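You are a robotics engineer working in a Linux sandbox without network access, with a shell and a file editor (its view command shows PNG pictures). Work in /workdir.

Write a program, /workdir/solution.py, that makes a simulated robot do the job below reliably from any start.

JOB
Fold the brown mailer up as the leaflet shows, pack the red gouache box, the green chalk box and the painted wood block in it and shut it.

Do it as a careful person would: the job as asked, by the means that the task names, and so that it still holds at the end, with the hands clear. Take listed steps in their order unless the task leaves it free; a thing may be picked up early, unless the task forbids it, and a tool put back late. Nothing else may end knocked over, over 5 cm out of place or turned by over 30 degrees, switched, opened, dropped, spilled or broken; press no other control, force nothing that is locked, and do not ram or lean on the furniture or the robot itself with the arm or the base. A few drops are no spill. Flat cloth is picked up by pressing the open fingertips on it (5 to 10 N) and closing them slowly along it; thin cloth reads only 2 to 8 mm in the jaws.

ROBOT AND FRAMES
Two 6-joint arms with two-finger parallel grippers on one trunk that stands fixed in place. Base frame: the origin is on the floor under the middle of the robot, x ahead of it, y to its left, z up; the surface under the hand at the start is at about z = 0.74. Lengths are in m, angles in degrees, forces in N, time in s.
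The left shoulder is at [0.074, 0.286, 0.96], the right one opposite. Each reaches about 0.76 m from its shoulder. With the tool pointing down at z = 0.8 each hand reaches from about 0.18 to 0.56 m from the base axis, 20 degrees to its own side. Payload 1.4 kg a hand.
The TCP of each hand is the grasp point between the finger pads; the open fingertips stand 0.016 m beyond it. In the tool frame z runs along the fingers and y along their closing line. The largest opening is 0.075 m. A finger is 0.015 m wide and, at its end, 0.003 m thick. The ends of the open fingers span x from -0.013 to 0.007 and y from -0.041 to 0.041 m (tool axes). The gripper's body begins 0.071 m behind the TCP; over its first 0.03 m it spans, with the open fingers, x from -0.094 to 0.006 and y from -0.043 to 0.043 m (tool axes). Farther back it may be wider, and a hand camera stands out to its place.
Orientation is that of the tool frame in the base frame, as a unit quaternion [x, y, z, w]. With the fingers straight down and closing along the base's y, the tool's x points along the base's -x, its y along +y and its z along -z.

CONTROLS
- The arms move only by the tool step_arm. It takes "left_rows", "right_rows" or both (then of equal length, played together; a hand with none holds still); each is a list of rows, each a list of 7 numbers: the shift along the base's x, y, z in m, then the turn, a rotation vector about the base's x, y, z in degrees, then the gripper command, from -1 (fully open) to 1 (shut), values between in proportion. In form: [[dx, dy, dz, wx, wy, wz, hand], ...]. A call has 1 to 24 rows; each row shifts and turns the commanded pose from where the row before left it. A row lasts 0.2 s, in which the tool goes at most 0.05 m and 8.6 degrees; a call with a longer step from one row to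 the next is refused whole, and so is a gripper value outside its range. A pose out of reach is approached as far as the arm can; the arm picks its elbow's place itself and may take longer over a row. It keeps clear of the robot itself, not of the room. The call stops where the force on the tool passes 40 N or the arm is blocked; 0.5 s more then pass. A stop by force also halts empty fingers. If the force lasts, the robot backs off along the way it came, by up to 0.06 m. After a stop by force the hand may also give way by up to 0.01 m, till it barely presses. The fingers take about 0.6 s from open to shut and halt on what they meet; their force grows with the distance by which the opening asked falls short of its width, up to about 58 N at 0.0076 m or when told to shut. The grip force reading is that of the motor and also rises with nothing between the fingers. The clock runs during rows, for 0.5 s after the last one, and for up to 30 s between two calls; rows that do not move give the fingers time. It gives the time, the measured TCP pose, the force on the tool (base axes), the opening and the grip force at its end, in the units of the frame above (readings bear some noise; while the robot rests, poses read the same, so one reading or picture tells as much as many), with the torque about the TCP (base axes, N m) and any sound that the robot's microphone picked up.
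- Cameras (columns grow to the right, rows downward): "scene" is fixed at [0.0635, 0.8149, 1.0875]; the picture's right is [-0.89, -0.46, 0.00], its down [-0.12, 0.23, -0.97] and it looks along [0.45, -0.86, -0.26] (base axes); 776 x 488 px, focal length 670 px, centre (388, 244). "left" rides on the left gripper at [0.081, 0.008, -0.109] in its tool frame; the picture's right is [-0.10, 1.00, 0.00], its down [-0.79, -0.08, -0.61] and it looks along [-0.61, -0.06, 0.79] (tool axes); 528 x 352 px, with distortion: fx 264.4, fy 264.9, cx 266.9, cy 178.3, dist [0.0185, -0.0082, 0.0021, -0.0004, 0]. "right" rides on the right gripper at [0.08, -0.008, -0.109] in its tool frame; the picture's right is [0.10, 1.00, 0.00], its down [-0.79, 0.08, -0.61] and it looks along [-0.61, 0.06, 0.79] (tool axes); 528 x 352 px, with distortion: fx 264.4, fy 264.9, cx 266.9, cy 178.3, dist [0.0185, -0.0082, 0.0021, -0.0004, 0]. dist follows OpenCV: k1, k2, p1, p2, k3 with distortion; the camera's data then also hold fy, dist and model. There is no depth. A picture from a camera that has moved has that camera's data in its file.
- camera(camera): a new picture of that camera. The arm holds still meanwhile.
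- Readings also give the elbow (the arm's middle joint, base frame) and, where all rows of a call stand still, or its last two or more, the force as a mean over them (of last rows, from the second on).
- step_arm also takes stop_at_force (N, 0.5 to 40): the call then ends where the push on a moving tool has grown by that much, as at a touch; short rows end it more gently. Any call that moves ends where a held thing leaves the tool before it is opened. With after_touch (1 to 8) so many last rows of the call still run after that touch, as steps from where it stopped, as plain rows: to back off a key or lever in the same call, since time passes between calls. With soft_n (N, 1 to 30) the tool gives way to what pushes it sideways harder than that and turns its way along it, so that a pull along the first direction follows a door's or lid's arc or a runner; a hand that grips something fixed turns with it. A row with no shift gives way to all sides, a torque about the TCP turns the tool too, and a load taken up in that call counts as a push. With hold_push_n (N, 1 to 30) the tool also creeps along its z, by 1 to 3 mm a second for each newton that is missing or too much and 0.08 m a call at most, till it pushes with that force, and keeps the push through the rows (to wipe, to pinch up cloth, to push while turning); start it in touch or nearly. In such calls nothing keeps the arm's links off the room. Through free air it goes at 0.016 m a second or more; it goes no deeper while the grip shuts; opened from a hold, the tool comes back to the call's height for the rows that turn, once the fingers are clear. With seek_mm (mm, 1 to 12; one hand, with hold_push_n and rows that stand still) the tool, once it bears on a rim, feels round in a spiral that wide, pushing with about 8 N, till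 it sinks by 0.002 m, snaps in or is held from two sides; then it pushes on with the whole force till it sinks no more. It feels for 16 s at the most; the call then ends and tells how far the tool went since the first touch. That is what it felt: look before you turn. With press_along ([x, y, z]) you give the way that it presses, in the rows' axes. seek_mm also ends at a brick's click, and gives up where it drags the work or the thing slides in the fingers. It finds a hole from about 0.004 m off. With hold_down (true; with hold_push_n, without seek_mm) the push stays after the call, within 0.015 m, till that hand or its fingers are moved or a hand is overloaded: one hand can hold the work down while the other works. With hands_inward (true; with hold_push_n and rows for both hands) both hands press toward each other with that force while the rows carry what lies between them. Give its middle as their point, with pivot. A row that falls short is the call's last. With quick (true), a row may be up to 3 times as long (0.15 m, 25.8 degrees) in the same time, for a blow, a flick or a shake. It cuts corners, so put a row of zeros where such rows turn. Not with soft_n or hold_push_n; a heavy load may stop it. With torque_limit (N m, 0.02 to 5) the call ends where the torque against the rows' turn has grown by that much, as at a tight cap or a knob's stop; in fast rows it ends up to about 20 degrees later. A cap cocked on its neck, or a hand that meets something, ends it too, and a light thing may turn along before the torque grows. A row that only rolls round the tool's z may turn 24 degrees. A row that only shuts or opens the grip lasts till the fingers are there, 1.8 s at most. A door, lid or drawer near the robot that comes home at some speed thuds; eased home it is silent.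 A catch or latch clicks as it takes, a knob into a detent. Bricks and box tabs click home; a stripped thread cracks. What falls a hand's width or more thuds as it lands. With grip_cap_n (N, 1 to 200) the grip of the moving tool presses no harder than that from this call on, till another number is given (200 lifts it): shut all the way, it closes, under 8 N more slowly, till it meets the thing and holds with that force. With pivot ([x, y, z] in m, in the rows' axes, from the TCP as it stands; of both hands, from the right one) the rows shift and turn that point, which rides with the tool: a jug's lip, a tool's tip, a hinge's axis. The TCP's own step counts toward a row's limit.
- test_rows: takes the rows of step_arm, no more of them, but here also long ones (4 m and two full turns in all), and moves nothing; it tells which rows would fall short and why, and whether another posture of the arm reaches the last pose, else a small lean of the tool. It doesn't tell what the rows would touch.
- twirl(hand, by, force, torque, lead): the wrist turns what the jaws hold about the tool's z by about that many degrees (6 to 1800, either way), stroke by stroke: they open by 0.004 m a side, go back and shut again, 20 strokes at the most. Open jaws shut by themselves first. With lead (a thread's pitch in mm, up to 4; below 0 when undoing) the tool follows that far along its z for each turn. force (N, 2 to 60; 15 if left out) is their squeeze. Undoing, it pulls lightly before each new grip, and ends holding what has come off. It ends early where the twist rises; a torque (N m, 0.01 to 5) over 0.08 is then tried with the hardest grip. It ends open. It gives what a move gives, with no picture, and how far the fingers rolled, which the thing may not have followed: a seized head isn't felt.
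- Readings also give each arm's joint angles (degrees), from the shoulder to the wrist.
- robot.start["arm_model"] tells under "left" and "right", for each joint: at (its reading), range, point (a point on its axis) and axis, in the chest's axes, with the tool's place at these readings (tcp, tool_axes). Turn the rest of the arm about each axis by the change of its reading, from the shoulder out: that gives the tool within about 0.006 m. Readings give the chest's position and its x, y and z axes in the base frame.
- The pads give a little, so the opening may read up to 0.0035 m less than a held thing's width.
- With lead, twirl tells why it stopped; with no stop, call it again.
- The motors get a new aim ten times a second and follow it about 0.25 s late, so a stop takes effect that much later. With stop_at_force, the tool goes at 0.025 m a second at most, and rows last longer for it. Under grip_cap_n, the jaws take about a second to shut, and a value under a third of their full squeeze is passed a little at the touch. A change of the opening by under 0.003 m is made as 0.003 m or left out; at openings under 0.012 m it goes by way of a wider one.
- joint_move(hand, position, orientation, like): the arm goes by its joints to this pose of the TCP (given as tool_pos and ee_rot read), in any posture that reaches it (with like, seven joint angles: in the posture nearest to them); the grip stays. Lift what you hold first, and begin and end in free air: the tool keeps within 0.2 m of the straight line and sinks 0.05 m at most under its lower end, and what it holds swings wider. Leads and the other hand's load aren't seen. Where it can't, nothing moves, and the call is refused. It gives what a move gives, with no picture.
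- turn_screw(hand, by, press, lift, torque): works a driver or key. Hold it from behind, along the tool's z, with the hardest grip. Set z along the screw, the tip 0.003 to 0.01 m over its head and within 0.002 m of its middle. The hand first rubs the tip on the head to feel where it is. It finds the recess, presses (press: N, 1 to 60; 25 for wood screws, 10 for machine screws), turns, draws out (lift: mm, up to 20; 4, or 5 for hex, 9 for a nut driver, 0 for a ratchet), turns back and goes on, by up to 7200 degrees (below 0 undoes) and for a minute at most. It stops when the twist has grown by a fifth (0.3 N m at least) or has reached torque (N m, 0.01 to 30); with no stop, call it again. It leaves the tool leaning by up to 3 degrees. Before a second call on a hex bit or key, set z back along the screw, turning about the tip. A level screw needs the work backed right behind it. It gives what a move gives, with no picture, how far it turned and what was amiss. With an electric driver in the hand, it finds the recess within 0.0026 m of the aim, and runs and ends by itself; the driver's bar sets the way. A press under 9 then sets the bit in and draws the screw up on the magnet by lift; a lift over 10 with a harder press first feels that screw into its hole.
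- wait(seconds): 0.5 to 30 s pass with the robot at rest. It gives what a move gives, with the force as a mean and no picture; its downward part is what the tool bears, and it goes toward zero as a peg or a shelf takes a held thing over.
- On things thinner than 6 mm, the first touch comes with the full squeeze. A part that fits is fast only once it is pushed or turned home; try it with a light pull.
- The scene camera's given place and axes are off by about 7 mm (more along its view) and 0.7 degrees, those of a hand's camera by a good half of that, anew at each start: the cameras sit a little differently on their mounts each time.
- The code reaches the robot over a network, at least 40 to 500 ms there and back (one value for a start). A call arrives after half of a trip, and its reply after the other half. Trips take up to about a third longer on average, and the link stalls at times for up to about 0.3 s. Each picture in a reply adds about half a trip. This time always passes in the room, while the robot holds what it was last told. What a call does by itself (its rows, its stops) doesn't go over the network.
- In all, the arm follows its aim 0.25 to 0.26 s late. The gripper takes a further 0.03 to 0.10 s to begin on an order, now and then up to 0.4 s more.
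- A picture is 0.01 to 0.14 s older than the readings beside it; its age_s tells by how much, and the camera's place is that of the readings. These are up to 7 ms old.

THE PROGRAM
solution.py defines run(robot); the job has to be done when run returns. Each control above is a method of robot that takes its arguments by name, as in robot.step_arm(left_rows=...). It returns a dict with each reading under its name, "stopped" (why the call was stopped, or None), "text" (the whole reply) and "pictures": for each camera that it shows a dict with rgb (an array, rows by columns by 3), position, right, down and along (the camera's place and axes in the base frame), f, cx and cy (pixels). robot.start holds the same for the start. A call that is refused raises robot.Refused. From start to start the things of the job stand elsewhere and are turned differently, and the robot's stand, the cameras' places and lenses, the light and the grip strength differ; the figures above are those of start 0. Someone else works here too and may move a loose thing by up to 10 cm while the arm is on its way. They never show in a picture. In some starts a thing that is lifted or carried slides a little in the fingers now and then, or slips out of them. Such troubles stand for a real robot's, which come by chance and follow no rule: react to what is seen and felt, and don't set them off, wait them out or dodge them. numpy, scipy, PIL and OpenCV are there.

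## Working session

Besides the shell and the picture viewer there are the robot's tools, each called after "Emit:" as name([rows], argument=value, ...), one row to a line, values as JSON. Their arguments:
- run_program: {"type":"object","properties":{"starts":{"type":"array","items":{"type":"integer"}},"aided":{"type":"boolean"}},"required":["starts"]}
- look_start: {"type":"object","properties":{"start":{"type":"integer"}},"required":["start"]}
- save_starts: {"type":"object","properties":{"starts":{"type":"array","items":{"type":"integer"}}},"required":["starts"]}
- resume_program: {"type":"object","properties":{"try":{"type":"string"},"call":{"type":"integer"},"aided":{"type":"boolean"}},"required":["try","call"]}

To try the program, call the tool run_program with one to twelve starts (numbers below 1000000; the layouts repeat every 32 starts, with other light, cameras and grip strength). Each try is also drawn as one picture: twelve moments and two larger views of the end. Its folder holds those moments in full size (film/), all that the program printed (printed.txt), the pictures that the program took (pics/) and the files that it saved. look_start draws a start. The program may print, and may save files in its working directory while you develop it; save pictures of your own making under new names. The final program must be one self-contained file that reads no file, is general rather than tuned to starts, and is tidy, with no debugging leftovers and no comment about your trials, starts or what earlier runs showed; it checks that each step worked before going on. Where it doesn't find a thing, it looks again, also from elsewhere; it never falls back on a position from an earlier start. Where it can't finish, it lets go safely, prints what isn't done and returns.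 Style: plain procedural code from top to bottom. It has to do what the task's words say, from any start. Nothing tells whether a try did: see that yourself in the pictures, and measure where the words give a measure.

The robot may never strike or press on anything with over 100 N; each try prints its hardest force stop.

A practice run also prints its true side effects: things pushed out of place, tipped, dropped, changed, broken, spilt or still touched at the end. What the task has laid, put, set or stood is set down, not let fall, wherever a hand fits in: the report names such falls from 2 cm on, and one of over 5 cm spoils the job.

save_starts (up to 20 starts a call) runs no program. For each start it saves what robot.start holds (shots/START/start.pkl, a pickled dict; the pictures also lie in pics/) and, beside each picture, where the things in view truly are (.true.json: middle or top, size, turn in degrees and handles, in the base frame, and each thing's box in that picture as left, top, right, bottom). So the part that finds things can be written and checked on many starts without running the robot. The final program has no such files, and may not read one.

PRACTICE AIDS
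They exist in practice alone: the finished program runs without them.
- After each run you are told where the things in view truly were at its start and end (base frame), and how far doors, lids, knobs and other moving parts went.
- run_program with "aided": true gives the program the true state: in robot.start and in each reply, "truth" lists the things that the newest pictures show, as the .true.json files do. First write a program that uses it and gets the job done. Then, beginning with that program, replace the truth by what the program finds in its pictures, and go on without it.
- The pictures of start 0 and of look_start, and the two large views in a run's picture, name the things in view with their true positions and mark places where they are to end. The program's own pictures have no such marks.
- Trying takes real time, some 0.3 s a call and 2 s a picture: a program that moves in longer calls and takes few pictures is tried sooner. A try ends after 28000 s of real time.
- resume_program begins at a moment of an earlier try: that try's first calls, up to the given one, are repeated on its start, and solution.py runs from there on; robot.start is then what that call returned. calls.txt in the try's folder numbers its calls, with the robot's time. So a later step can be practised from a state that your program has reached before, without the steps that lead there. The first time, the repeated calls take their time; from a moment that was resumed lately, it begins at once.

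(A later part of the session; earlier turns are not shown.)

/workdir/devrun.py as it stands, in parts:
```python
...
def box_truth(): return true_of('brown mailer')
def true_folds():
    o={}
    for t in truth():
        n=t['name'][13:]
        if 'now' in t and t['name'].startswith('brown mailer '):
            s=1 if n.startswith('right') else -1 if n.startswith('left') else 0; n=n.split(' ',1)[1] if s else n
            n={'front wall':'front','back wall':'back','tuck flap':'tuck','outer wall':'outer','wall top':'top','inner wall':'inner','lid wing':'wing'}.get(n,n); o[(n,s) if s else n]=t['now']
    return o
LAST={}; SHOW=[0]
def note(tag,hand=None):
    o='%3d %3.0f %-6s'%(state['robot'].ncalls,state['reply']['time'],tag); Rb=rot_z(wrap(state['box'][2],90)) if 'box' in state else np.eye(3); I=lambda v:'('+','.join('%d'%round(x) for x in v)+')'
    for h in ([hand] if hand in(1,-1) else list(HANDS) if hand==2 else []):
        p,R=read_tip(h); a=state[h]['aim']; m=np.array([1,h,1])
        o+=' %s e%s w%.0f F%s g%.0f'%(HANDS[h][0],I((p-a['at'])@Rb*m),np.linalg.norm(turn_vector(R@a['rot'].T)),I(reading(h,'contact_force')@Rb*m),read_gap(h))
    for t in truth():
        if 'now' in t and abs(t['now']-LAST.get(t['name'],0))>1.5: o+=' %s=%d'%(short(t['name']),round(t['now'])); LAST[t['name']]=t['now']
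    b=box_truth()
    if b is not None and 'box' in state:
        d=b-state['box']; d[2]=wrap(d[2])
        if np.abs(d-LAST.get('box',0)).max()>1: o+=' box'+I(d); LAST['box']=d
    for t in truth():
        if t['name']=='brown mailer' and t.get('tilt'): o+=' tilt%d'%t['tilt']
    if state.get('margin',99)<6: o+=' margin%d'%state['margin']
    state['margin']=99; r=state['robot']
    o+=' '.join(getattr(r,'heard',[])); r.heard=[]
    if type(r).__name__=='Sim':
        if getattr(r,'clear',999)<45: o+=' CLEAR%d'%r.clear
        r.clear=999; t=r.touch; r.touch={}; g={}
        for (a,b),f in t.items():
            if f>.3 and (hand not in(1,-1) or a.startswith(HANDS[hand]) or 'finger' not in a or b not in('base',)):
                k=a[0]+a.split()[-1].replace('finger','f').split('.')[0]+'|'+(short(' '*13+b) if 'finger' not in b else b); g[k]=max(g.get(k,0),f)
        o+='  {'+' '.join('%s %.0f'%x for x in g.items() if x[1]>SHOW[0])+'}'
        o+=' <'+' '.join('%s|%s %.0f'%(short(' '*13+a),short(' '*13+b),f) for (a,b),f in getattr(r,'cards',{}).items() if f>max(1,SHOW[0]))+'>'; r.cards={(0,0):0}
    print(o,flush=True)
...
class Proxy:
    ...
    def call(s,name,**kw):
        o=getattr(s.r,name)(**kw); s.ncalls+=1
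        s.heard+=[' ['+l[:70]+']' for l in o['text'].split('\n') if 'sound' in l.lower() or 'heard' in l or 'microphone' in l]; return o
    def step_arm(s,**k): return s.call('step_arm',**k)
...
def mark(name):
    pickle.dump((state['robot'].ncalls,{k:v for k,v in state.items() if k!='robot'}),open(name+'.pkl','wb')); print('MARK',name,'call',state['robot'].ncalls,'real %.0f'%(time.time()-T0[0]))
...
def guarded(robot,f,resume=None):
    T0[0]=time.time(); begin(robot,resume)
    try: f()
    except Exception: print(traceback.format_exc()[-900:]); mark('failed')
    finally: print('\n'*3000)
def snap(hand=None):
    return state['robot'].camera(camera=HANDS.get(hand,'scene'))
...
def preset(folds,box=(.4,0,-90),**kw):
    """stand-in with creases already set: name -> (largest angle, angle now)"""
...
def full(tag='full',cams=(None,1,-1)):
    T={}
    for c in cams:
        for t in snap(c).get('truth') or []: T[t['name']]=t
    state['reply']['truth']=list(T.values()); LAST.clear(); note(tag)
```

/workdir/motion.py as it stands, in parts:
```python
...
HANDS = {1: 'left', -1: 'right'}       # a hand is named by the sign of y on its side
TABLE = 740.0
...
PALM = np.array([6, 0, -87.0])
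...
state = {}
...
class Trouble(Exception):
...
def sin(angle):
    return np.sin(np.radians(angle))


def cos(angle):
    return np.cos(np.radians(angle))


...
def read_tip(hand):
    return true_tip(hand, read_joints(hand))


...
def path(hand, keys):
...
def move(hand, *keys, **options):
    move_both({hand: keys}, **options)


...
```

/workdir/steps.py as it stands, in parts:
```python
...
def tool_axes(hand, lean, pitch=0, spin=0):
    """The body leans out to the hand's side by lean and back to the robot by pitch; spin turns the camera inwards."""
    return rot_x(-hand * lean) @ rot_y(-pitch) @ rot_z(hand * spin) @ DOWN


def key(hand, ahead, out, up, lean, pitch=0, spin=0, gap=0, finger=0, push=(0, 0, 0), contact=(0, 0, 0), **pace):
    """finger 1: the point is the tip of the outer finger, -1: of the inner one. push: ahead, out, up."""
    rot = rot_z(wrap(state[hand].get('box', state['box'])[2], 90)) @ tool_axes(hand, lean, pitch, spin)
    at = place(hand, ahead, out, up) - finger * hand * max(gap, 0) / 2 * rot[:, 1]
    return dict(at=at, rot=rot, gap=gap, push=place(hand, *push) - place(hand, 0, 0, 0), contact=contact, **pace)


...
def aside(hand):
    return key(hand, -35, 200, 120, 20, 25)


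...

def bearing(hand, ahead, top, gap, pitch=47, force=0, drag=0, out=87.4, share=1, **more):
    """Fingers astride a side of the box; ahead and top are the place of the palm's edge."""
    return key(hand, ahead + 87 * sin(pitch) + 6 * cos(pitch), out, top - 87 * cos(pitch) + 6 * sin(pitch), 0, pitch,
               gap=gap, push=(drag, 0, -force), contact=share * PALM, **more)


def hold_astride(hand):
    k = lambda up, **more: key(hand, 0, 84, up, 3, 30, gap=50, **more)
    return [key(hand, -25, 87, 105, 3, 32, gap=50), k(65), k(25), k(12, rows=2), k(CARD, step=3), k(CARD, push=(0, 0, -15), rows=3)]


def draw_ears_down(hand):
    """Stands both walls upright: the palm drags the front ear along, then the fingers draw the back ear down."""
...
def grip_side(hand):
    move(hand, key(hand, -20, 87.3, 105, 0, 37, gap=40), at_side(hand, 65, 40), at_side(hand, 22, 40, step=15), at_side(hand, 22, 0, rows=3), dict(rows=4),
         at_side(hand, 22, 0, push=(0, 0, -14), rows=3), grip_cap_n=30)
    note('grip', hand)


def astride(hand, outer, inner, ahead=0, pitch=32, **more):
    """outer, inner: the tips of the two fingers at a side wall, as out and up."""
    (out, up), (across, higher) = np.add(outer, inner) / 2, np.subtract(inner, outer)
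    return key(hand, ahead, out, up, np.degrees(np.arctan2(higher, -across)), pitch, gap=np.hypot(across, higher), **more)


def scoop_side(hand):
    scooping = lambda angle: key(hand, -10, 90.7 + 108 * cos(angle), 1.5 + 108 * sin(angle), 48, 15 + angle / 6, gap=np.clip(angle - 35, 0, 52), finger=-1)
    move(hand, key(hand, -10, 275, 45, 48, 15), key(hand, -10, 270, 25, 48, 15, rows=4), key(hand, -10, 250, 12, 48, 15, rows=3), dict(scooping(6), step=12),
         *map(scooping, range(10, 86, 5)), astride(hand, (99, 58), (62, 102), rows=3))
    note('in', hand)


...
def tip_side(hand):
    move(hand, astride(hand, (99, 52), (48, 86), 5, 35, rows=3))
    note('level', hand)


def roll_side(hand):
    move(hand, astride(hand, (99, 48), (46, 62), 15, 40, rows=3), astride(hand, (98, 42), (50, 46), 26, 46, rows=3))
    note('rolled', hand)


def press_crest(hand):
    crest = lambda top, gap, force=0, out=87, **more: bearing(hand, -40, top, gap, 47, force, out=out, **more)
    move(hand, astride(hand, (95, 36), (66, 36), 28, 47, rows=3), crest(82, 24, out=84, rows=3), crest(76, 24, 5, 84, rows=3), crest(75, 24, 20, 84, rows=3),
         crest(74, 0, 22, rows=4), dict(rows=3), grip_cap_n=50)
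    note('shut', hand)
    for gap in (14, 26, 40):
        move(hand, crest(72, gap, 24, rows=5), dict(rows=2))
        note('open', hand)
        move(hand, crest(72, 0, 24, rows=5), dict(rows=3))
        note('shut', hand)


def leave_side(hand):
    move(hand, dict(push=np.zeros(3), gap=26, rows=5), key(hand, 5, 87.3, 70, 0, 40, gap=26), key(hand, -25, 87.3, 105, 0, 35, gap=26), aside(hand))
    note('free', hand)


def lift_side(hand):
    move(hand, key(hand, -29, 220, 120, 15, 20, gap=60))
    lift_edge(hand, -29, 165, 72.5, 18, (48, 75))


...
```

View /workdir/v/s.png

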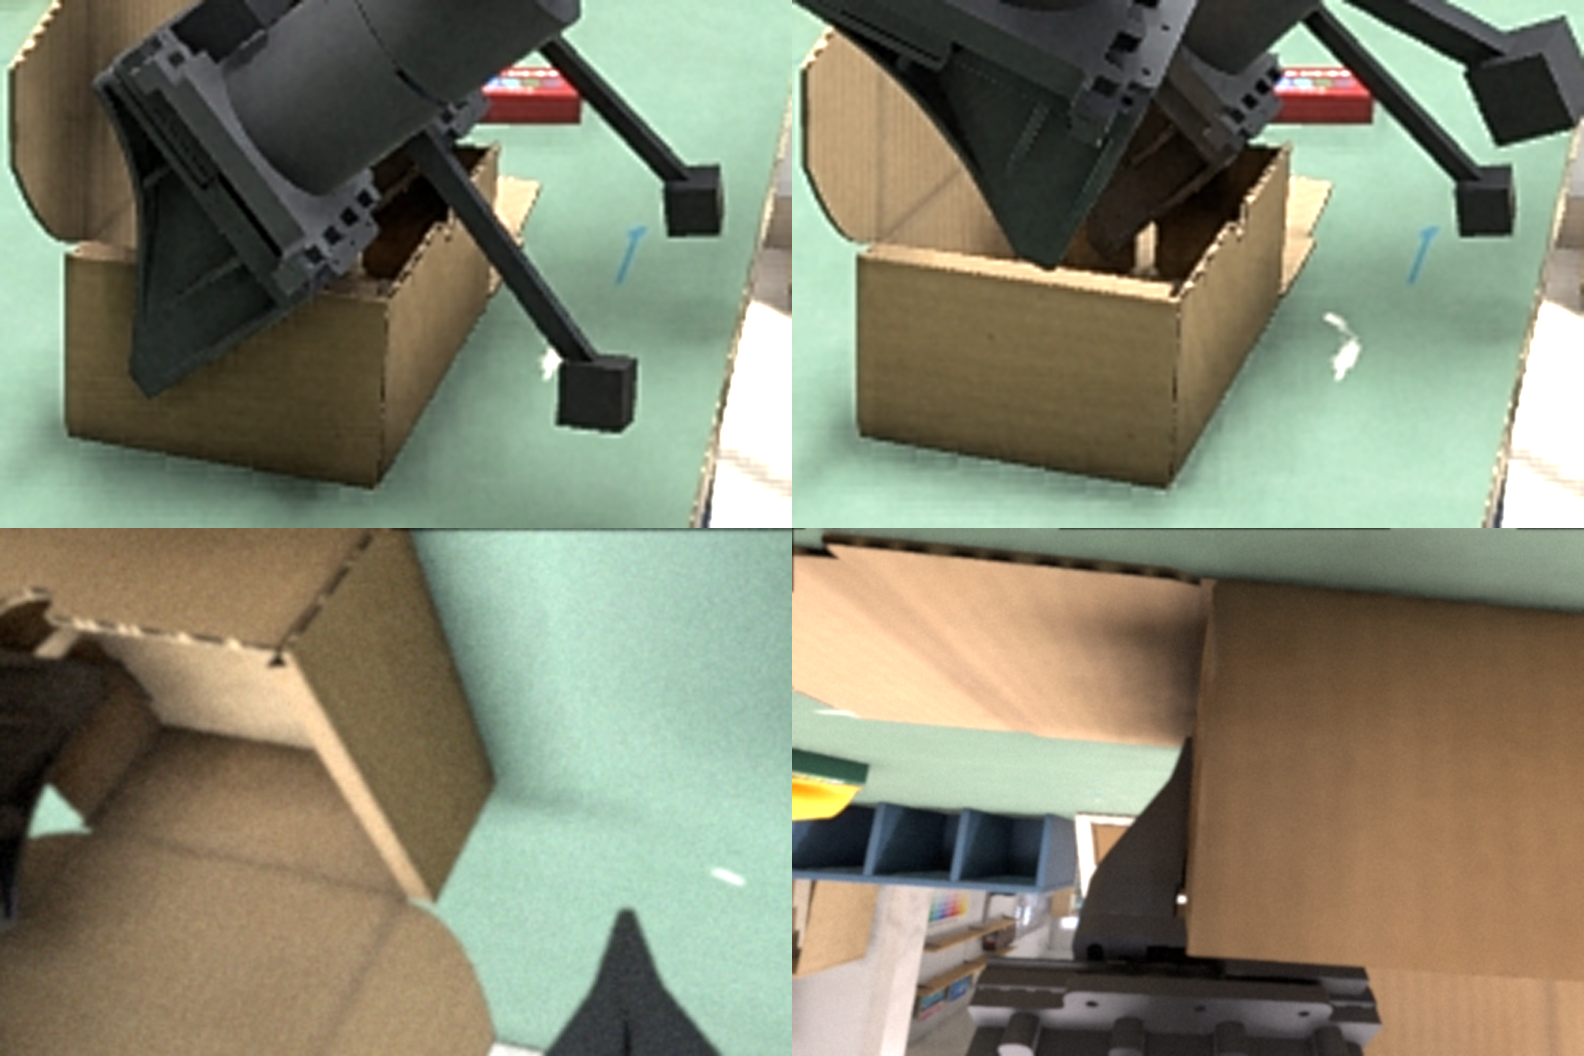

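```bash
cd /workdir
python3 - <<'E'
s=open('steps.py').read()
s=s.replace('''def bearing(hand, ahead, top, gap, pitch=47, force=0, drag=0, out=87.4, share=1, **more):
    """Fingers astride a side of the box; ahead and top are the place of the palm's edge."""
    return key(hand, ahead + 87 * sin(pitch) + 6 * cos(pitch), out, top - 87 * cos(pitch) + 6 * sin(pitch), 0, pitch,
               gap=gap,''','''def bearing(hand, ahead, top, gap, pitch=47, force=0, drag=0, out=87.4, share=1, lean=0, **more):
    """Fingers astride a side of the box; ahead, out and top are the place of the palm's edge."""
    return key(hand, *([ahead, out, top] - tool_axes(hand, lean, pitch) @ PALM * [1, hand, 1]), lean, pitch,
               gap=gap,''')
a=s.index('def press_crest'); b=s.index('def leave_side')
s=s[:a]+'''def press_crest(hand):
    crest = lambda top, gap, force=0, out=87, **more: bearing(hand, -40, top, gap, 47, force, out=out, **more)
    move(hand, astride(hand, (95, 36), (66, 36), 28, 47, rows=3), crest(82, 24, out=84, rows=3), crest(76, 24, 5, 84, rows=3), crest(75, 24, 20, 84, rows=3),
         crest(74, 0, 22, rows=4), dict(rows=3), grip_cap_n=50)
    note('shut', hand)
    move(hand, crest(72, 18, 24, rows=4), dict(rows=2))
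    note('open', hand)
    move(hand, crest(72, 0, 24, rows=4), dict(rows=3))
    note('shut', hand)


'''+s[b:]
open('steps.py','w').write(s)
s=open('devrun.py').read()
s=s.replace("if 'sound' in l.lower() or 'heard' in l or 'microphone' in l]","if any(w in l.lower() for w in('sound','hear','microphone','click','thud','snap'))]")
open('devrun.py','w').write(s)
E
cat > solution.py <<'E'
import sys; sys.path.insert(0,'/workdir')
from devrun import *
def tell():
    T=true_folds(); print('     ',' '.join('%s=%.0f'%(k if isinstance(k,str) else k[0][:3]+'%+d'%k[1],v) for k,v in T.items() if 'wing' not in k),'tips up',[round(read_tip(h)[0][2]-TABLE) for h in HANDS]); return T
def need(ok,what):
    if not ok: raise Trouble(what)
def c1(h): return LAST.get('brown mailer %s wall top'%HANDS[h],0)
def tilted(h,lean):
    crest = lambda top, gap, force=0, out=84, **more: bearing(h, -40, top, gap, 47, force, out=out, **more)
    g=12+abs(lean)*1.2
    move(h,crest(72,g,22,out=88-g/2,lean=lean,rows=6),dict(rows=2)); note('lean%d'%lean,h)
    move(h,crest(72,0,22,out=86,lean=lean/2,rows=5),dict(rows=3)); note('shut',h)
def tips(h):
    k=lambda up,f=0,**m: key(h,-5,87,up,0,22,-90,gap=30,push=(0,0,-f),**m)
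    move(h,key(h,-20,150,130,10,22,-60),k(110),k(86),k(76,step=3),k(76,12,rows=3)); note('tip12',h)
    move(h,k(75,28,rows=4),dict(rows=2)); note('tip28',h); snap()
    move(h,k(76,rows=3),k(110),key(h,-20,150,130,10,22,-60),aside(h))
def side(h):
    lift_side(h); scoop_side(h); need(LAST.get('brown mailer %s outer wall'%HANDS[h],90)>60,'scoop'); tip_side(h)
    if h<0: draw_ears_down(-h)
    roll_side(h); press_crest(h); print(state['reply']['text'][-200:] if h<0 else '')
    for lean in (-10,-20):
        if c1(h)<84: tilted(h,lean)
    move(h,bearing(h,-40,72,0,47,20,rows=3)); leave_side(h); full(); tell()
    if 60<c1(h)<84: tips(h); full(); tell()
    need(c1(h)>80,'no latch')
def go():
    move(1,aside(1)); move(-1,aside(-1))
    move(1,*hold_astride(1)); side(-1); mark('first')
    leave_side(1); full(); need(c1(-1)>70,'opened'); grip_side(-1); side(1); leave_side(-1); full(); tell(); mark('sides')
def run(robot): guarded(robot,go,('034_start15','ears'))
E
cat > t9.py <<'E'
from devrun import *
import solution,devrun
SHOW[0]=4
s=preset({'front wall':(135,77),'back wall':(138,80),'tuck flap':(30,8),'front ear':(150,83),'back ear':(140,80)},box=(.395,0,-90))
solution.full=lambda:note('full'); solution.snap=lambda:0; solution.mark=lambda n:0; real=solution.c1; solution.need=lambda *a:0; solution.c1=lambda h:70 if h>0 else real(h)
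solution.go()
E
python3 t9.py 2>&1 | cut -c1-170
```

```text
  3   3 preset F=78 B=80 T=9 rbe=80 rfe=84 lbe=80 lfe=84  {} <>
  9  18 top    r e(-2,-6,0) w1 F(-1,4,4) g60 rt=7 rI=45  {lf1|lO 28 rf-1|table 13 rf-1|rI 9} <>
 12  29 top    r e(0,-12,-6) w3 F(0,1,0) g60 rO=4 rt=9 rI=72  {lf1|lO 25 rf-1|rI 11 rf-1|table 18} <>
 13  31 set    r e(0,3,0) w1 F(0,0,0) g60 rO=2 rt=2 rI=39  {lf1|lO 21} <>
 15  40 in     r e(-4,0,-2) w1 F(-1,1,1) g58 rbe=90 rfe=90 rO=90 rt=6 rI=54  {lf1|lO 21} <>
 16  41 level  r e(-1,-4,4) w1 F(-1,0,1) g61 rt=9 rI=72  {lf1|lO 21} <>
 17  44 land   l e(-5,4,-7) w1 F(0,0,1) g28 box(1,0,0)  {lf1|lO 21} <>
 18  46 drag   l e(-2,4,-3) w1 F(0,0,3) g28 F=92  {} <>
 19  48 pinch  l e(-2,1,-3) w1 F(-1,1,3) g3 F=90 B=79 lbe=90 lfe=89  {lf-1|lbe 7} <>
 20  50 stroke l e(6,-1,6) w3 F(-4,0,17) g3 F=86 B=82 box(3,-1,1)  {lf1|lbe 6 lf-1|lbe 8} <>
 21  52 rolled r e(-2,-3,0) w1 F(-1,0,1) g48 B=88 rO=88 rI=121 box(5,-2,2)  {lf1|lbe 5 lf-1|lbe 7 rf-1|rO 8} <>
 22  56 shut   r e(4,2,3) w2 F(-8,4,31) g9 rO=90 rt=55 rI=125  {lf1|lbe 5 lf-1|lfe 7 rf1|rI 48 rf-1|rO 32 lf1|lO 8 rbody|rt 28} <rfe|rO 25 rbe|rO 22 rfe|rI 35 rbe|rI 24>
 23  58 open   r e(3,2,1) w2 F(3,2,30) g18 F=87 rt=91 rI=90  {lf1|lO 6 lf-1|lfe 9 rbody|rt 26 rf1|rI 48 rf-1|rO 28} <rfe|rO 19 rfe|rI 17 rbe|rO 18 rbe|rI 19>
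 24  60 shut   r e(3,2,1) w2 F(-5,3,35) g10  {lf1|lO 7 lf-1|lfe 5 rbody|rt 28 rf1|rI 19 rf-1|rO 14} <rfe|rO 5 rfe|rI 10 rbe|rI 11>
time: 59.7
 26  64 free   r e(1,3,0) w1 F(0,0,0) g0  {lf1|lO 7 lf-1|lfe 5 lf-1|lbe 5 rbody|rt 54 rf1|rI 21 rf-1|rO 24} <rfe|rO 7 rfe|rI 11 rbe|rO 9 rbe|rI 12>
 26  64 full    {} <>
      front=88 back=88 lid=-0 tuck=9 bac+1=90 fro+1=90 out+1=90 top+1=90 inn+1=90 bac-1=89 fro-1=88 out-1=0 top-1=-0 inn-1=-0 tips up [7, 120]
 27  68 free   l e(1,3,0) w1 F(0,0,0) g0 F=85 B=84 lbe=87 box(6,0,2)  {lf1|base 5 lf1|lO 9 lf-1|base 6 lf-1|lbe 5} <>
 27  68 full    {} <>
 28  72 grip   r e(-3,-1,-4) w1 F(2,2,15) g10 box(9,1,1)  {rf-1|rO 15 rf1|rI 15} <>
 31  81 top    l e(-4,-8,-1) w2 F(-1,4,4) g60 lt=7 lI=46 box(10,-1,1)  {rf1|rI 15 rf-1|rO 15 lf1|table 13 lf1|lI 9} <rfe|rI 5 rbe|rI 6>
 34  92 top    l e(1,-12,-6) w3 F(0,1,0) g60 lO=4 lt=9 lI=71 box(11,-1,1)  {lf1|lI 15 rf1|rI 15 rf-1|rO 15 lf1|table 19} <>
 35  94 set    l e(0,3,0) w1 F(0,0,0) g60 lO=2 lt=2 lI=38  {rf1|rI 15 rf-1|rO 15} <>
 37 103 in     l e(-4,-2,-1) w1 F(-1,0,0) g58 lbe=89 lO=88 lt=6 lI=56  {rf1|rI 15 rf-1|rO 15} <rfe|rI 5 rbe|rI 5>
 38 104 level  l e(-1,-4,4) w1 F(-1,0,1) g61 lt=9 lI=72  {rf1|rI 15 rf-1|rO 15 lf1|lO 5} <>
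 39 106 rolled l e(-2,-4,0) w1 F(-1,0,1) g48 lO=86 lI=122 box(12,-1,1)  {rf1|rI 15 rf-1|rO 15 lf1|lO 6} <>
 40 110 shut   l e(4,0,4) w2 F(-6,2,30) g9 lO=90 lt=57  {lf1|lO 23 lf-1|lI 30 rf1|rI 15 rf-1|rO 15 lbody|lt 35} <rfe|rI 5 lfe|lO 21 rbe|rI 6 lbe|lO 24 lbe|lI 35 lfe|lI 30
 41 112 open   l e(3,-2,1) w1 F(-8,1,34) g18 lt=90 lI=90  {lbody|lt 48 lf1|lO 16 lf-1|lI 27 rf1|rI 15 rf-1|rO 16} <rfe|rI 5 lfe|lO 7 lfe|lI 11 rbe|rI 6 lbe|lO 8 lbe|lI 12
 42 114 shut   l e(3,0,1) w1 F(6,4,22) g9  {lbody|lt 45 rf1|rI 15 rf-1|rO 15 lf1|lO 18 lf-1|lI 24} <rfe|rI 5 rbe|rI 6 lfe|lI 8 lbe|lI 9>

 43 116 lean-10 l e(2,7,0) w2 F(5,2,19) g24 lt=92 CLEAR35  {lbody|lt 35 lf1|lO 20 lf-1|lI 24 rf1|rI 15 rf-1|rO 15} <rfe|rI 5 lfe|lO 6 lfe|lI 8 rbe|rI 6 lbe|lO 6 lbe|lI 9>
 44 118 shut   l e(1,-4,0) w4 F(-4,5,23) g10 CLEAR41  {lbody|lt 28 rf1|rI 15 rf-1|rO 16 lf-1|lI 47 lf1|lO 34} <lfe|lO 12 lfe|lI 16 lbe|lO 15 lbe|lI 18>
 45 121 lean-20 l e(0,8,-3) w1 F(1,3,21) g36 lI=88 box(11,-2,1) CLEAR12  {lbody|lt 30 lf1|lO 28 lf-1|lI 31 rf1|rI 28 rf-1|rO 32 lmotor|rmotor 22} <rfe|rI 18 lfe|lO 10 lfe
 46 123 shut   l e(0,-9,-1) w8 F(-3,10,16) g10 lt=90 lI=91 CLEAR18  {lbody|lt 39 lf-1|lI 46 rf1|rI 32 rf-1|rO 33 lmotor|rmotor 24 lf1|lO 42} <rfe|rI 18 lfe|lO 14 lfe|lI 1
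 48 128 free   l e(1,3,0) w1 F(0,0,0) g0 box(10,-2,1)  {lf1|lO 34 lf-1|lI 47 rf1|rI 15 rf-1|rO 15 lbody|lt 28} <rfe|rt 5 lfe|lO 13 lfe|lt 8 lfe|lI 16 rbe|rI 4 lbe|lO 16 l
 48 128 full    {} <>
      front=85 back=85 lid=-0 tuck=9 bac+1=90 fro+1=90 out+1=90 top+1=91 inn+1=90 bac-1=90 fro-1=90 out-1=90 top-1=90 inn-1=90 tips up [120, 13]
 49 133 tip12  l e(7,-6,3) w2 F(-3,3,23) g30 CLEAR13  {rf1|rI 15 rf-1|rO 15 lmotor|rmotor 15 lf-1|lt 21} <rfe|rI 6 rbe|rI 7>
 50 134 tip28  l e(7,-6,4) w2 F(-1,4,31) g29 CLEAR11  {lmotor|rmotor 13 lf-1|lt 31 rf1|rI 15 rf-1|rO 15} <rfe|rI 6 rbe|rI 7>
 51 139 full   CLEAR11  {lmotor|rmotor 10 lf-1|lt 31 rf1|rI 15 rf-1|rO 15} <rbe|rI 4>
      front=85 back=85 lid=-0 tuck=9 bac+1=90 fro+1=90 out+1=90 top+1=90 inn+1=90 bac-1=90 fro-1=90 out-1=90 top-1=90 inn-1=90 tips up [120, 13]
 52 142 free   r e(1,3,0) w1 F(0,0,0) g0 box(9,-5,0)  {rf1|rI 15 rf-1|rO 15 rf1|base 52} <>
 52 142 full    {} <>
      front=85 back=85 lid=-0 tuck=9 bac+1=90 fro+1=90 out+1=90 top+1=90 inn+1=90 bac-1=90 fro-1=90 out-1=90 top-1=90 inn-1=90 tips up [120, 120]
```

```bash
cd /workdir && python3 - <<'E'
s=open('solution.py').read()
s=s.replace("for lean in (-10,-20):","for lean in (-7,-13):")
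s=s.replace("key(h,-5,87,up,0,22,-90,gap=30,push=(0,0,-f),**m)","key(h,-10,86,up,0,18,65,gap=0,push=(0,0,-f),**m)").replace("key(h,-20,150,130,10,22,-60)","key(h,-20,150,130,10,22,40)")
open('solution.py','w').write(s)
E
python3 t9.py 2>&1 | cut -c1-150 | tail -13
```

```text
 44 118 shut   l e(2,-2,0) w3 F(-2,-2,21) g9  {lbody|lt 31 lf-1|lI 40 rf1|rI 15 rf-1|rO 15 lf1|lO 36} <lfe|lO 10 lfe|lI 14 lbe|lO 12 lbe|lI 16>
 45 121 lean-13 l e(1,8,0) w2 F(0,0,22) g28 CLEAR27  {lbody|lt 24 lf1|lO 26 lf-1|lI 30 rf1|rI 15 rf-1|rO 16} <lfe|lO 7 lfe|lI 7 lbe|lO 9 lbe|lI 8>
 46 123 shut   l e(0,-5,0) w6 F(-6,7,26) g10 B=86 box(11,-1,1) CLEAR34  {lbody|lt 26 rf1|rI 15 rf-1|rO 16 lf-1|lI 46 lf1|lO 35} <lfe|lO 13 lfe|lI 16 l
 48 127 free   l e(1,3,0) w1 F(0,0,0) g0 lt=90  {lbody|lt 17 lf1|lO 27 lf-1|lI 34 rf1|rI 15 rf-1|rO 16} <lfe|lO 7 lfe|lI 12 rbe|rI 4 lbe|lO 8 lbe|lI 1
 48 127 full    {} <>
      front=86 back=86 lid=-0 tuck=9 bac+1=90 fro+1=90 out+1=90 top+1=91 inn+1=90 bac-1=90 fro-1=90 out-1=90 top-1=90 inn-1=90 tips up [120, 18]
 49 132 tip12  l e(-3,0,-3) w1 F(-2,0,17) g0 CLEAR37  {rf1|rI 15 rf-1|rO 15 lf1|lt 9 lf-1|lt 9} <>
 50 134 tip28  l e(-3,0,-2) w1 F(-1,1,31) g0 lt=92 lI=88  {lf1|lt 15 lf-1|lt 15 rf1|rI 15 rf-1|rO 16} <lfe|lt 4>
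 51 137 full   B=85 lt=90 lI=90 CLEAR39  {lf1|lt 15 lf-1|lt 15 rf1|rI 15 rf-1|rO 16} <rbe|rI 4>
      front=85 back=85 lid=-0 tuck=9 bac+1=90 fro+1=90 out+1=90 top+1=91 inn+1=90 bac-1=90 fro-1=90 out-1=90 top-1=90 inn-1=90 tips up [120, 18]
 52 140 free   r e(1,3,0) w1 F(0,0,0) g0 box(8,-2,2)  {rf1|rI 15 rf-1|rO 15 rf1|base 19 rf1|F 10} <rfe|rt 5 lfe|lt 5>
 52 140 full    {} <>
      front=84 back=85 lid=-0 tuck=9 bac+1=90 fro+1=90 out+1=90 top+1=90 inn+1=90 bac-1=90 fro-1=90 out-1=90 top-1=90 inn-1=90 tips up [120, 120]
```

Emit:
resume_program(try="runs/034_start15", call=151, aided=true)

```text
start 15: the program ran to its end; ended at 468 s after 57 calls; force stops 0; side effects: order box right side is still touched; order box right inner is still touched; picture: runs/048_start15/film.png
truly, at the start (base frame, m): brown mailer middle [0.4, -0.052, 0.741], turned -86.0 degrees; red gouache box middle [0.382, -0.353, 0.748], turned -162.0 degrees; brown mailer inside top [0.404, -0.051, 0.743], turned -86.0 degrees; green chalk box middle [0.55, -0.374, 0.748], turned -155.0 degrees; painted wood block middle [0.47, 0.342, 0.748], turned 14.0 degrees; brown mailer left front ear middle [0.303, 0.055, 0.741], turned to -0.0 degrees (shut 90.0, open 0.0); brown mailer left outer wall middle [0.391, 0.074, 0.741], turned to -0.0 degrees (shut 90.0, open 0.0); brown mailer left wall top middle [0.389, 0.111, 0.741], turned to 0.0 degrees (shut 90.0, open 0.0); brown mailer left inner wall middle [0.386, 0.149, 0.741], turned to 0.0 degrees (shut 90.0, open 0.0); brown mailer front wall middle [0.309, -0.058, 0.741], turned to 0.0 degrees (shut 90.0, open 0.0); brown mailer left back ear middle [0.482, 0.067, 0.741], turned to 0.0 degrees (shut 90.0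, open 0.0); brown mailer right front ear middle [0.318, -0.17, 0.741], turned to -0.0 degrees (shut 90.0, open 0.0); brown mailer back wall middle [0.491, -0.045, 0.741], turned to -0.0 degrees (shut 90.0, open 0.0); brown mailer right outer wall middle [0.408, -0.177, 0.741], turned to -0.0 degrees (shut 90.0, open 0.0); brown mailer left lid wing middle [0.573, 0.065, 0.741], turned to 0.0 degrees (shut 90.0, open 0.0); brown mailer right wall top middle [0.411, -0.215, 0.741], turned to 0.0 degrees (shut 90.0, open 0.0)
truly, at the end (base frame, m): brown mailer middle [0.391, -0.007, 0.742], turned -89.0 degrees; red gouache box middle [0.382, -0.353, 0.748], turned -162.0 degrees; brown mailer inside top [0.395, -0.007, 0.743], turned -89.0 degrees; green chalk box middle [0.55, -0.374, 0.748], turned -155.0 degrees; painted wood block middle [0.47, 0.342, 0.748], turned 14.0 degrees; brown mailer right outer wall middle [0.393, -0.098, 0.776], turned to 90.0 degrees (shut 90.0, open 0.0); brown mailer right inner wall middle [0.392, -0.092, 0.776], turned to 89.8 degrees (shut 90.0, open 0.0); brown mailer right front ear middle [0.361, -0.096, 0.775], turned to 89.6 degrees (shut 90.0, open 0.0); brown mailer right back ear middle [0.424, -0.094, 0.775], turned to 89.6 degrees (shut 90.0, open 0.0); brown mailer right wall top middle [0.392, -0.095, 0.81], turned to 90.7 degrees (shut 90.0, open 0.0); brown mailer front wall middle [0.334, -0.009, 0.776], turned to 89.9 degrees (shut 90.0, open 0.0); brown mailer back wall middle [0.447, -0.006, 0.776], turned to 89.3 degrees (shut 90.0, open 0.0); brown mailer left wall top middle [0.388, 0.126, 0.799], turned to 39.8 degrees (shut 90.0, open 0.0); brown mailer right lid wing middle [0.453, -0.111, 0.865],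 turned to -1.4 degrees (shut 90.0, open 0.0); brown mailer left inner wall middle [0.388, 0.093, 0.812], turned to 72.7 degrees (shut 90.0, open 0.0); brown mailer left lid wing middle [0.447, 0.099, 0.865], turned to 1.3 degrees (shut 90.0, open 0.0)
truly, parts that move: brown mailer left front ear turns from 90 (shut) to 0 (open) degrees: -0 at the start, -0 to 92.4 on the way, 89.5 at the end; brown mailer left outer wall turns from 90 (shut) to 0 (open) degrees: -0 at the start, -0.2 to 90.4 on the way, 51.4 at the end; brown mailer left wall top turns from 90 (shut) to 0 (open) degrees: 0 at the start, -0.1 to 76.1 on the way, 39.8 at the end; brown mailer left inner wall turns from 90 (shut) to 0 (open) degrees: 0 at the start, -0.1 to 121.5 on the way, 72.7 at the end; brown mailer front wall turns from 90 (shut) to 0 (open) degrees: 0 at the start, 0 to 89.9 on the way, 89.9 at the end; brown mailer left back ear turns from 90 (shut) to 0 (open) degrees: 0 at the start, 0 to 92.8 on the way, 89.5 at the end; brown mailer right front ear turns from 90 (shut) to 0 (open) degrees: -0 at the start, -0 to 90.2 on the way, 89.6 at the end; brown mailer back wall turns from 90 (shut) to 0 (open) degrees: -0 at the start, -0 to 91.5 on the way, 89.3 at the end
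```

```bash
cd /workdir && ./last 230 | tail -n +4
```

```text
161 356 set    r e(-2,5,-1) w1 F(2,-1,-1) g60 rI=25 rt=5
163 365 in     r e(-1,-1,-3) w1 F(-3,2,2) g58 rt=14 rI=47 rO=88 rfe=89 rbe=89
164 367 level  r e(3,-5,6) w2 F(0,1,0) g61 rt=18 rI=57 rO=90
165 370 land   l e(0,3,-1) w2 F(0,2,6) g27 F=78
166 371 drag   l e(4,2,1) w2 F(-3,2,6) g27 lfe=88 B=78
167 373 pinch  l e(5,0,1) w1 F(-3,3,6) g2 rI=59 lbe=91 lfe=92
168 376 stroke l e(6,2,1) w3 F(-1,2,18) g3 lbe=93 rW=-3 B=91
169 378 rolled r e(1,-5,1) w1 F(-3,2,2) g48 rI=112 box(1,-5,-1)
170 380 STOP stopped in row 8 (right hand): the held thing left the tool; the comma rI=134 rt=25
171 384 shut   r e(2,8,1) w3 F(-2,-1,28) g8 rI=123 rt=56
172 387 open   r e(2,6,2) w2 F(-7,-1,31) g16 rI=106 rt=67
173 389 shut   r e(2,8,2) w3 F(-7,3,32) g9 rI=110 rt=70
: [0.187, -0.2001, 1.183]
right joints allow a turn about the tool's z of: [100.0, -150.0]
chest position: [-0.0008, 0.0, 0.9601]
chest axes: [[1.0, 0.0, 0.0009], [0.0, 1.0, 0.0], [-0.0009, 0.0, 1.0]]
174 391 lean-7 r e(2,8,1) w3 F(-2,2,25) g19 rI=86 rt=94 [heard: click, click]
175 393 shut   r e(2,2,2) w1 F(1,1,21) g9 rI=88 rt=92
177 398 free   r e(2,8,-1) w2 F(2,0,0) g0 F=88 rt=90
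180 398 full   lbe=93 lfe=92 B=91 F=88 rt=90 rfe=90 box(1,-5,-1)
      bac-1=93 fro-1=92 out-1=0 top-1=0 back=91 front=88 inn-1=0 lid=-1 top+1=90 fro+1=90 tips up [8, 119]
MARK first call 180 real 381
181 402 free   l e(1,7,1) w2 F(1,1,1) g0 rO=90 lfe=85 rI=89 lbe=82 F=90 box(-3,-3,-1)
184 402 full   rt=90 rfe=90 lfe=85 rO=90 rI=89 lbe=82 F=90 box(-3,-3,-1)
185 409 grip   r e(-8,0,-9) w3 F(-1,0,22) g9 B=91 box(-8,-1,2)
188 418 top    l e(-6,3,-6) w1 F(1,5,0) g61 lI=24 lt=19
191 429 top    l e(-3,0,-9) w2 F(-1,4,2) g60 lI=54 box(-8,-3,3)
192 431 set    l e(-6,7,-6) w2 F(2,0,-1) g60 lI=24 lt=7
194 440 in     l e(-5,0,-3) w1 F(-1,1,2) g58 lt=15 lI=42 lO=90 lfe=90 lbe=90 B=89
195 442 level  l e(-2,-2,3) w2 F(-1,-1,0) g62 lt=22 lI=56
196 444 rolled l e(-2,0,-2) w2 F(-2,2,2) g47 lI=111 lO=87
197 448 shut   l e(-1,12,-4) w3 F(-5,1,30) g8 lI=122 lO=90 lt=58
198 450 open   l e(-1,9,-3) w2 F(-4,-1,31) g18 lI=95 lt=76
199 452 shut   l e(-1,11,-3) w2 F(-7,4,33) g9 lI=110 lt=70 box(-6,-3,2)
200 455 lean-7 l e(0,11,-2) w4 F(-2,3,26) g21
201 457 shut   l e(2,4,2) w2 F(-3,5,25) g9
202 460 lean-13 l e(1,8,-1) w3 F(-1,1,26) g28
203 462 shut   l e(2,1,2) w5 F(-3,5,23) g9 lI=108 lt=73
205 467 free   l e(-5,7,-3) w2 F(1,-2,-1) g0 lt=40 lI=73 lO=51
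208 467 full   rO=90 rI=90 rfe=90 rt=91 F=90 B=89 lt=40 lI=73 lO=51 rbe=90 box(-6,-3,2)
      out+1=90 inn+1=90 fro+1=90 top+1=91 front=90 back=89 top-1=40 inn-1=73 lid=-1 out-1=51 bac+1=90 tips up [117, 14]
Traceback (most recent call last):
  File "/workdir/devrun.py", line 78, in guarded
    try: f()
         ~^^
  File "solution.py", line 30, in go
    leave_side(1); full(); need(c1(-1)>70,'opened'); grip_side(-1); side(1); leave_side(-1); full(); tell(); mark('sides')
                                                                    ~~~~^^^
  File "solution.py", line 26, in side
    need(c1(h)>80,'no latch')
    ~~~~^^^^^^^^^^^^^^^^^^^^^
  File "solution.py", line 6, in need
    if not ok: raise Trouble(what)
               ^^^^^^^^^^^^^^^^^^^
motion.Trouble: no latch
MARK failed call 208 real 852
```

```bash
cd /workdir
python3 - <<'E'
s=open('steps.py').read()
a=s.index('def press_crest'); b=s.index('def leave_side')
s=s[:a]+'''def clicked():
    return 'click' in state['reply']['text']


def press_crest(hand):
    crest = lambda top, gap, force=0, out=87, **more: bearing(hand, -40, top, gap, 47, force, out=out, **more)
    move(hand, astride(hand, (95, 36), (66, 36), 28, 47, rows=3), crest(82, 24, out=84, rows=3), crest(76, 24, 5, 84, rows=3), crest(75, 24, 12, 86, rows=2), grip_cap_n=50)
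    move(hand, crest(75, 0, 14, 89, rows=4), dict(rows=2))
    note('shut', hand)
    for tag, cap, keys in [('soft', 4, [crest(74, 0, 14, 90, rows=3), crest(72, 0, 28, 92, rows=4), dict(rows=3)]),
                           ('lean', 4, [crest(72, 0, 28, 88, lean=-7, rows=5), dict(rows=3)]),
                           ('lean+', 4, [crest(72, 0, 28, 96, lean=5, rows=6), dict(rows=3)]),
                           ('open', 50, [crest(72, 18, 28, 92, rows=4), dict(rows=2)]),
                           ('soft', 10, [crest(73, 18, 14, 90, rows=2), crest(73, 0, 14, 90, rows=3), dict(rows=4), crest(72, 0, 28, 92, rows=4), dict(rows=2)]),
                           ('hard', 50, [crest(72, 0, 24, rows=4), dict(rows=2)]),
                           ('old', 50, [crest(72, 20, 24, 78, lean=-7, rows=6), dict(rows=2)])]:
        move(hand, *keys, grip_cap_n=cap)
        note(tag, hand)
        if clicked():
            return True


'''+s[b:]
open('steps.py','w').write(s)
s=open('devrun.py').read()
s=s.replace("    b=box_truth()\n    if b is not None and 'box' in state:","""    if EXACT and hand in(1,-1): T=true_folds(); o+=' |'+' '.join('%.1f'%T[n,-hand] if (n,-hand) in T else '-' for n in('outer','top','inner'))+'|'
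    b=box_truth()
    if b is not None and 'box' in state:""").replace("LAST={}; SHOW=[0]","LAST={}; SHOW=[0]; EXACT=[]")
open('devrun.py','w').write(s)
E
cat > solution.py <<'E'
import sys; sys.path.insert(0,'/workdir')
from devrun import *
def tell():
    T=true_folds(); print('     ',' '.join('%s=%.0f'%(k if isinstance(k,str) else k[0][:3]+'%+d'%k[1],v) for k,v in T.items() if 'wing' not in k),'tips up',[round(read_tip(h)[0][2]-TABLE) for h in HANDS]); return T
def need(ok,what):
    if not ok: raise Trouble(what)
def side(h):
    lift_side(h); scoop_side(h); need(LAST.get('brown mailer %s outer wall'%HANDS[h],90)>60,'scoop'); tip_side(h)
    if h>0: draw_ears_down(-h)
    roll_side(h); EXACT.append(1); ok=press_crest(h); EXACT.clear()
    leave_side(h); need(ok,'no latch')
def go():
    move(1,aside(1)); move(-1,aside(-1))
    move(-1,*hold_astride(-1)); side(1); mark('first')
    leave_side(-1); grip_side(1); side(-1); leave_side(1); full(); tell(); mark('sides')
def run(robot): guarded(robot,go,('034_start15','ears'))
E
python3 t9.py 2>&1 | cut -c1-150 | grep -v "top \|set " | tail -22
```

```text
Traceback (most recent call last):
  File "/workdir/t9.py", line 5, in <module>
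    solution.full=lambda:note('full'); solution.snap=lambda:0; solution.mark=lambda n:0; real=solution.c1; solution.need=lambda *a:0; solution.c1=lamb
                                                                                              ^^^^^^^^^^^
AttributeError: module 'solution' has no attribute 'c1'
```

```bash
cd /workdir && sed -i 's/ real=solution.c1;//; s/; solution.c1=lambda h:70 if h>0 else real(h)/; import steps; steps.clicked=lambda:False/' t9.py && python3 t9.py 2>&1 | cut -c1-150 | grep -v "top \|set " | head -18
```

```text
 15  40 in     l e(-5,0,-2) w1 F(-1,0,0) g58 lbe=90 lfe=90 lO=90 lt=6 lI=54  {rf-1|rO 32} <>
 16  41 level  l e(-1,-4,3) w1 F(-1,0,1) g61 lt=9 lI=72  {rf-1|rO 28 lf1|lO 4} <>
 17  44 land   r e(-5,4,-7) w1 F(0,0,0) g28  {rf-1|rO 20} <>
 18  46 drag   r e(-1,4,-3) w1 F(0,1,3) g28 F=92  {} <>
 19  48 pinch  r e(-1,0,-3) w1 F(-1,1,4) g3 F=90 B=79 rbe=90 rfe=90  {rf-1|rbe 9 rf1|rbe 10} <>
 20  50 stroke r e(6,-1,4) w2 F(-2,-1,14) g3 F=85 B=83 box(3,0,0)  {rf1|rbe 9 rf-1|rbe 8} <>
 21  52 rolled l e(-2,-3,0) w1 F(-1,0,1) g48 F=87 B=88 lO=87 lI=121 box(4,1,-1)  {rf1|rbe 4 rf-1|rbe 6 lf1|lO 6} <>
 23  56 shut   l e(4,-1,2) w2 F(-6,7,21) g8 lO=90 lt=54 lI=126 |90.4 53.9 125.8|  {lf1|lO 27 lf-1|lI 47 rf-1|rO 6 lbody|lt 29} <lbe|lO 25 lfe|lO 23 lf
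 24  59 soft   l e(3,-4,1) w2 F(-8,1,36) g10 lt=91 lI=90 |89.5 90.6 89.9|  {lbody|lt 39 lf1|lO 5 lf-1|lI 7 rf1|rbe 4 rf-1|rO 5} <lfe|lO 10 lfe|lI 11 l
 25  61 lean   l e(3,-4,0) w1 F(6,3,22) g14 lt=92 |90.3 92.2 88.4|  {lbody|lt 30 lf-1|lI 8 rf1|rbe 4 rf-1|rO 4} <>
 26  64 lean+  l e(2,-5,1) w1 F(-1,-4,25) g14 lt=89 |89.2 88.9 89.5|  {lbody|lt 28 lf1|lO 8 lf-1|lI 7 rf1|rbe 4 rf-1|rO 4} <lfe|lI 6 lbe|lI 7>
 27  65 open   l e(1,-1,0) w2 F(7,-1,26) g18 lt=91 |90.2 91.3 89.3|  {lbody|lt 26 lf1|lO 44 lf-1|lI 48 rf1|rbe 6 rf-1|rbe 5 rf-1|rO 6} <lfe|lI 22 lbe|
 28  69 soft   l e(2,-4,0) w1 F(-12,1,42) g10 |90.3 90.6 90.0|  {lbody|lt 31 rf-1|rbe 5 rf-1|rO 6 lf-1|lI 9 lf1|lO 7} <>
 29  71 hard   l e(1,2,1) w1 F(-2,4,27) g10 |90.3 90.8 89.9|  {lbody|lt 34 lf1|lO 26 lf-1|lI 26 rf1|rbe 4 rf-1|rbe 4 rf-1|rO 7} <lfe|lO 5 lfe|lI 10 lb
 30  73 old    l e(1,8,0) w2 F(5,3,22) g20 |90.3 92.0 88.5| CLEAR40  {lbody|lt 26 lf1|lO 22 lf-1|lI 32 rf-1|rbe 4 rf-1|rO 9} <lfe|lO 7 lfe|lI 12 lbe|l
 31  76 free   l e(1,3,0) w1 F(0,0,0) g0 CLEAR26  {lbody|lt 25 rf-1|rbe 4 rf-1|rO 6} <>
 32  80 free   r e(1,3,0) w1 F(0,0,0) g0 F=85 B=85 rbe=86 box(4,-1,-1)  {rf1|base 6 rf-1|base 6 rf-1|rO 11} <>
 33  84 grip   l e(-3,-1,-3) w1 F(0,0,13) g10 box(6,-1,-1)  {lf1|lO 15 lf-1|lI 15} <>
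```

Emit:
resume_program(try="runs/034_start15", call=151, aided=true)

```text
start 15: the program ran to its end; ended at 470 s after 53 calls; force stops 1, the hardest at 40 N; side effects: none; picture: runs/049_start15/film.png
truly, at the start (base frame, m): brown mailer middle [0.4, -0.052, 0.741], turned -86.0 degrees; red gouache box middle [0.382, -0.353, 0.748], turned -162.0 degrees; brown mailer inside top [0.404, -0.051, 0.743], turned -86.0 degrees; green chalk box middle [0.55, -0.374, 0.748], turned -155.0 degrees; painted wood block middle [0.47, 0.342, 0.748], turned 14.0 degrees; brown mailer left front ear middle [0.303, 0.055, 0.741], turned to -0.0 degrees (shut 90.0, open 0.0); brown mailer left outer wall middle [0.391, 0.074, 0.741], turned to -0.0 degrees (shut 90.0, open 0.0); brown mailer left wall top middle [0.389, 0.111, 0.741], turned to 0.0 degrees (shut 90.0, open 0.0); brown mailer left inner wall middle [0.386, 0.149, 0.741], turned to 0.0 degrees (shut 90.0, open 0.0); brown mailer front wall middle [0.309, -0.058, 0.741], turned to 0.0 degrees (shut 90.0, open 0.0); brown mailer left back ear middle [0.482, 0.067, 0.741], turned to 0.0 degrees (shut 90.0, open 0.0); brown mailer right front ear middle [0.318, -0.17, 0.741], turned to -0.0 degrees (shut 90.0, open 0.0); brown mailer back wall middle [0.491, -0.045, 0.741], turned to -0.0 degrees (shut 90.0, open 0.0); brown mailer right outer wall middle [0.408, -0.177, 0.741], turned to -0.0 degrees (shut 90.0, open 0.0); brown mailer left lid wing middle [0.573, 0.065, 0.741], turned to 0.0 degrees (shut 90.0, open 0.0); brown mailer right wall top middle [0.411, -0.215, 0.741], turned to 0.0 degrees (shut 90.0, open 0.0)
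truly, at the end (base frame, m): brown mailer middle [0.39, -0.006, 0.741], turned -94.0 degrees; red gouache box middle [0.382, -0.353, 0.748], turned -162.0 degrees; green chalk box middle [0.55, -0.374, 0.748], turned -155.0 degrees; painted wood block middle [0.47, 0.342, 0.748], turned 14.0 degrees; brown mailer right lid wing middle [0.442, -0.115, 0.865], turned to 1.3 degrees (shut 90.0, open 0.0); brown mailer right wall top middle [0.385, -0.094, 0.81], turned to 91.9 degrees (shut 90.0, open 0.0); brown mailer left wall top middle [0.396, 0.081, 0.81], turned to 91.7 degrees (shut 90.0, open 0.0); brown mailer left lid wing middle [0.457, 0.095, 0.865], turned to -1.4 degrees (shut 90.0, open 0.0); brown mailer right outer wall middle [0.385, -0.097, 0.776], turned to 89.6 degrees (shut 90.0, open 0.0); brown mailer left front ear middle [0.365, 0.083, 0.774], turned to 89.5 degrees (shut 90.0, open 0.0); brown mailer left outer wall middle [0.396, 0.085, 0.776], turned to 89.6 degrees (shut 90.0, open 0.0); brown mailer right inner wall middle [0.385, -0.09, 0.776], turned to 87.6 degrees (shut 90.0, open 0.0); brown mailer left inner wall middle [0.395, 0.078, 0.776], turned to 87.7 degrees (shut 90.0, open 0.0); brown mailer right back ear middle [0.416, -0.096, 0.775], turned to 89.5 degrees (shut 90.0, open 0.0); brown mailer left back ear middle [0.427, 0.079, 0.775], turned to 89.5 degrees (shut 90.0, open 0.0); brown mailer lid middle [0.449, -0.01, 0.865], turned to -1.0 degrees (shut 90.0, open 0.0)
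truly, parts that move: brown mailer left front ear turns from 90 (shut) to 0 (open) degrees: -0 at the start, -0 to 90.2 on the way, 89.5 at the end; brown mailer left outer wall turns from 90 (shut) to 0 (open) degrees: -0 at the start, -0.1 to 90.5 on the way, 89.6 at the end; brown mailer left wall top turns from 90 (shut) to 0 (open) degrees: 0 at the start, -0.2 to 94.2 on the way, 91.7 at the end; brown mailer left inner wall turns from 90 (shut) to 0 (open) degrees: 0 at the start, -0.1 to 133.6 on the way, 87.7 at the end; brown mailer front wall turns from 90 (shut) to 0 (open) degrees: 0 at the start, 0 to 92.4 on the way, 90.3 at the end; brown mailer left back ear turns from 90 (shut) to 0 (open) degrees: 0 at the start, 0 to 90.1 on the way, 89.5 at the end; brown mailer right front ear turns from 90 (shut) to 0 (open) degrees: -0 at the start, -0 to 91.3 on the way, 89.5 at the end; brown mailer back wall turns from 90 (shut) to 0 (open) degrees: -0 at the start, -0 to 91.5 on the way, 89.1 at the end
```

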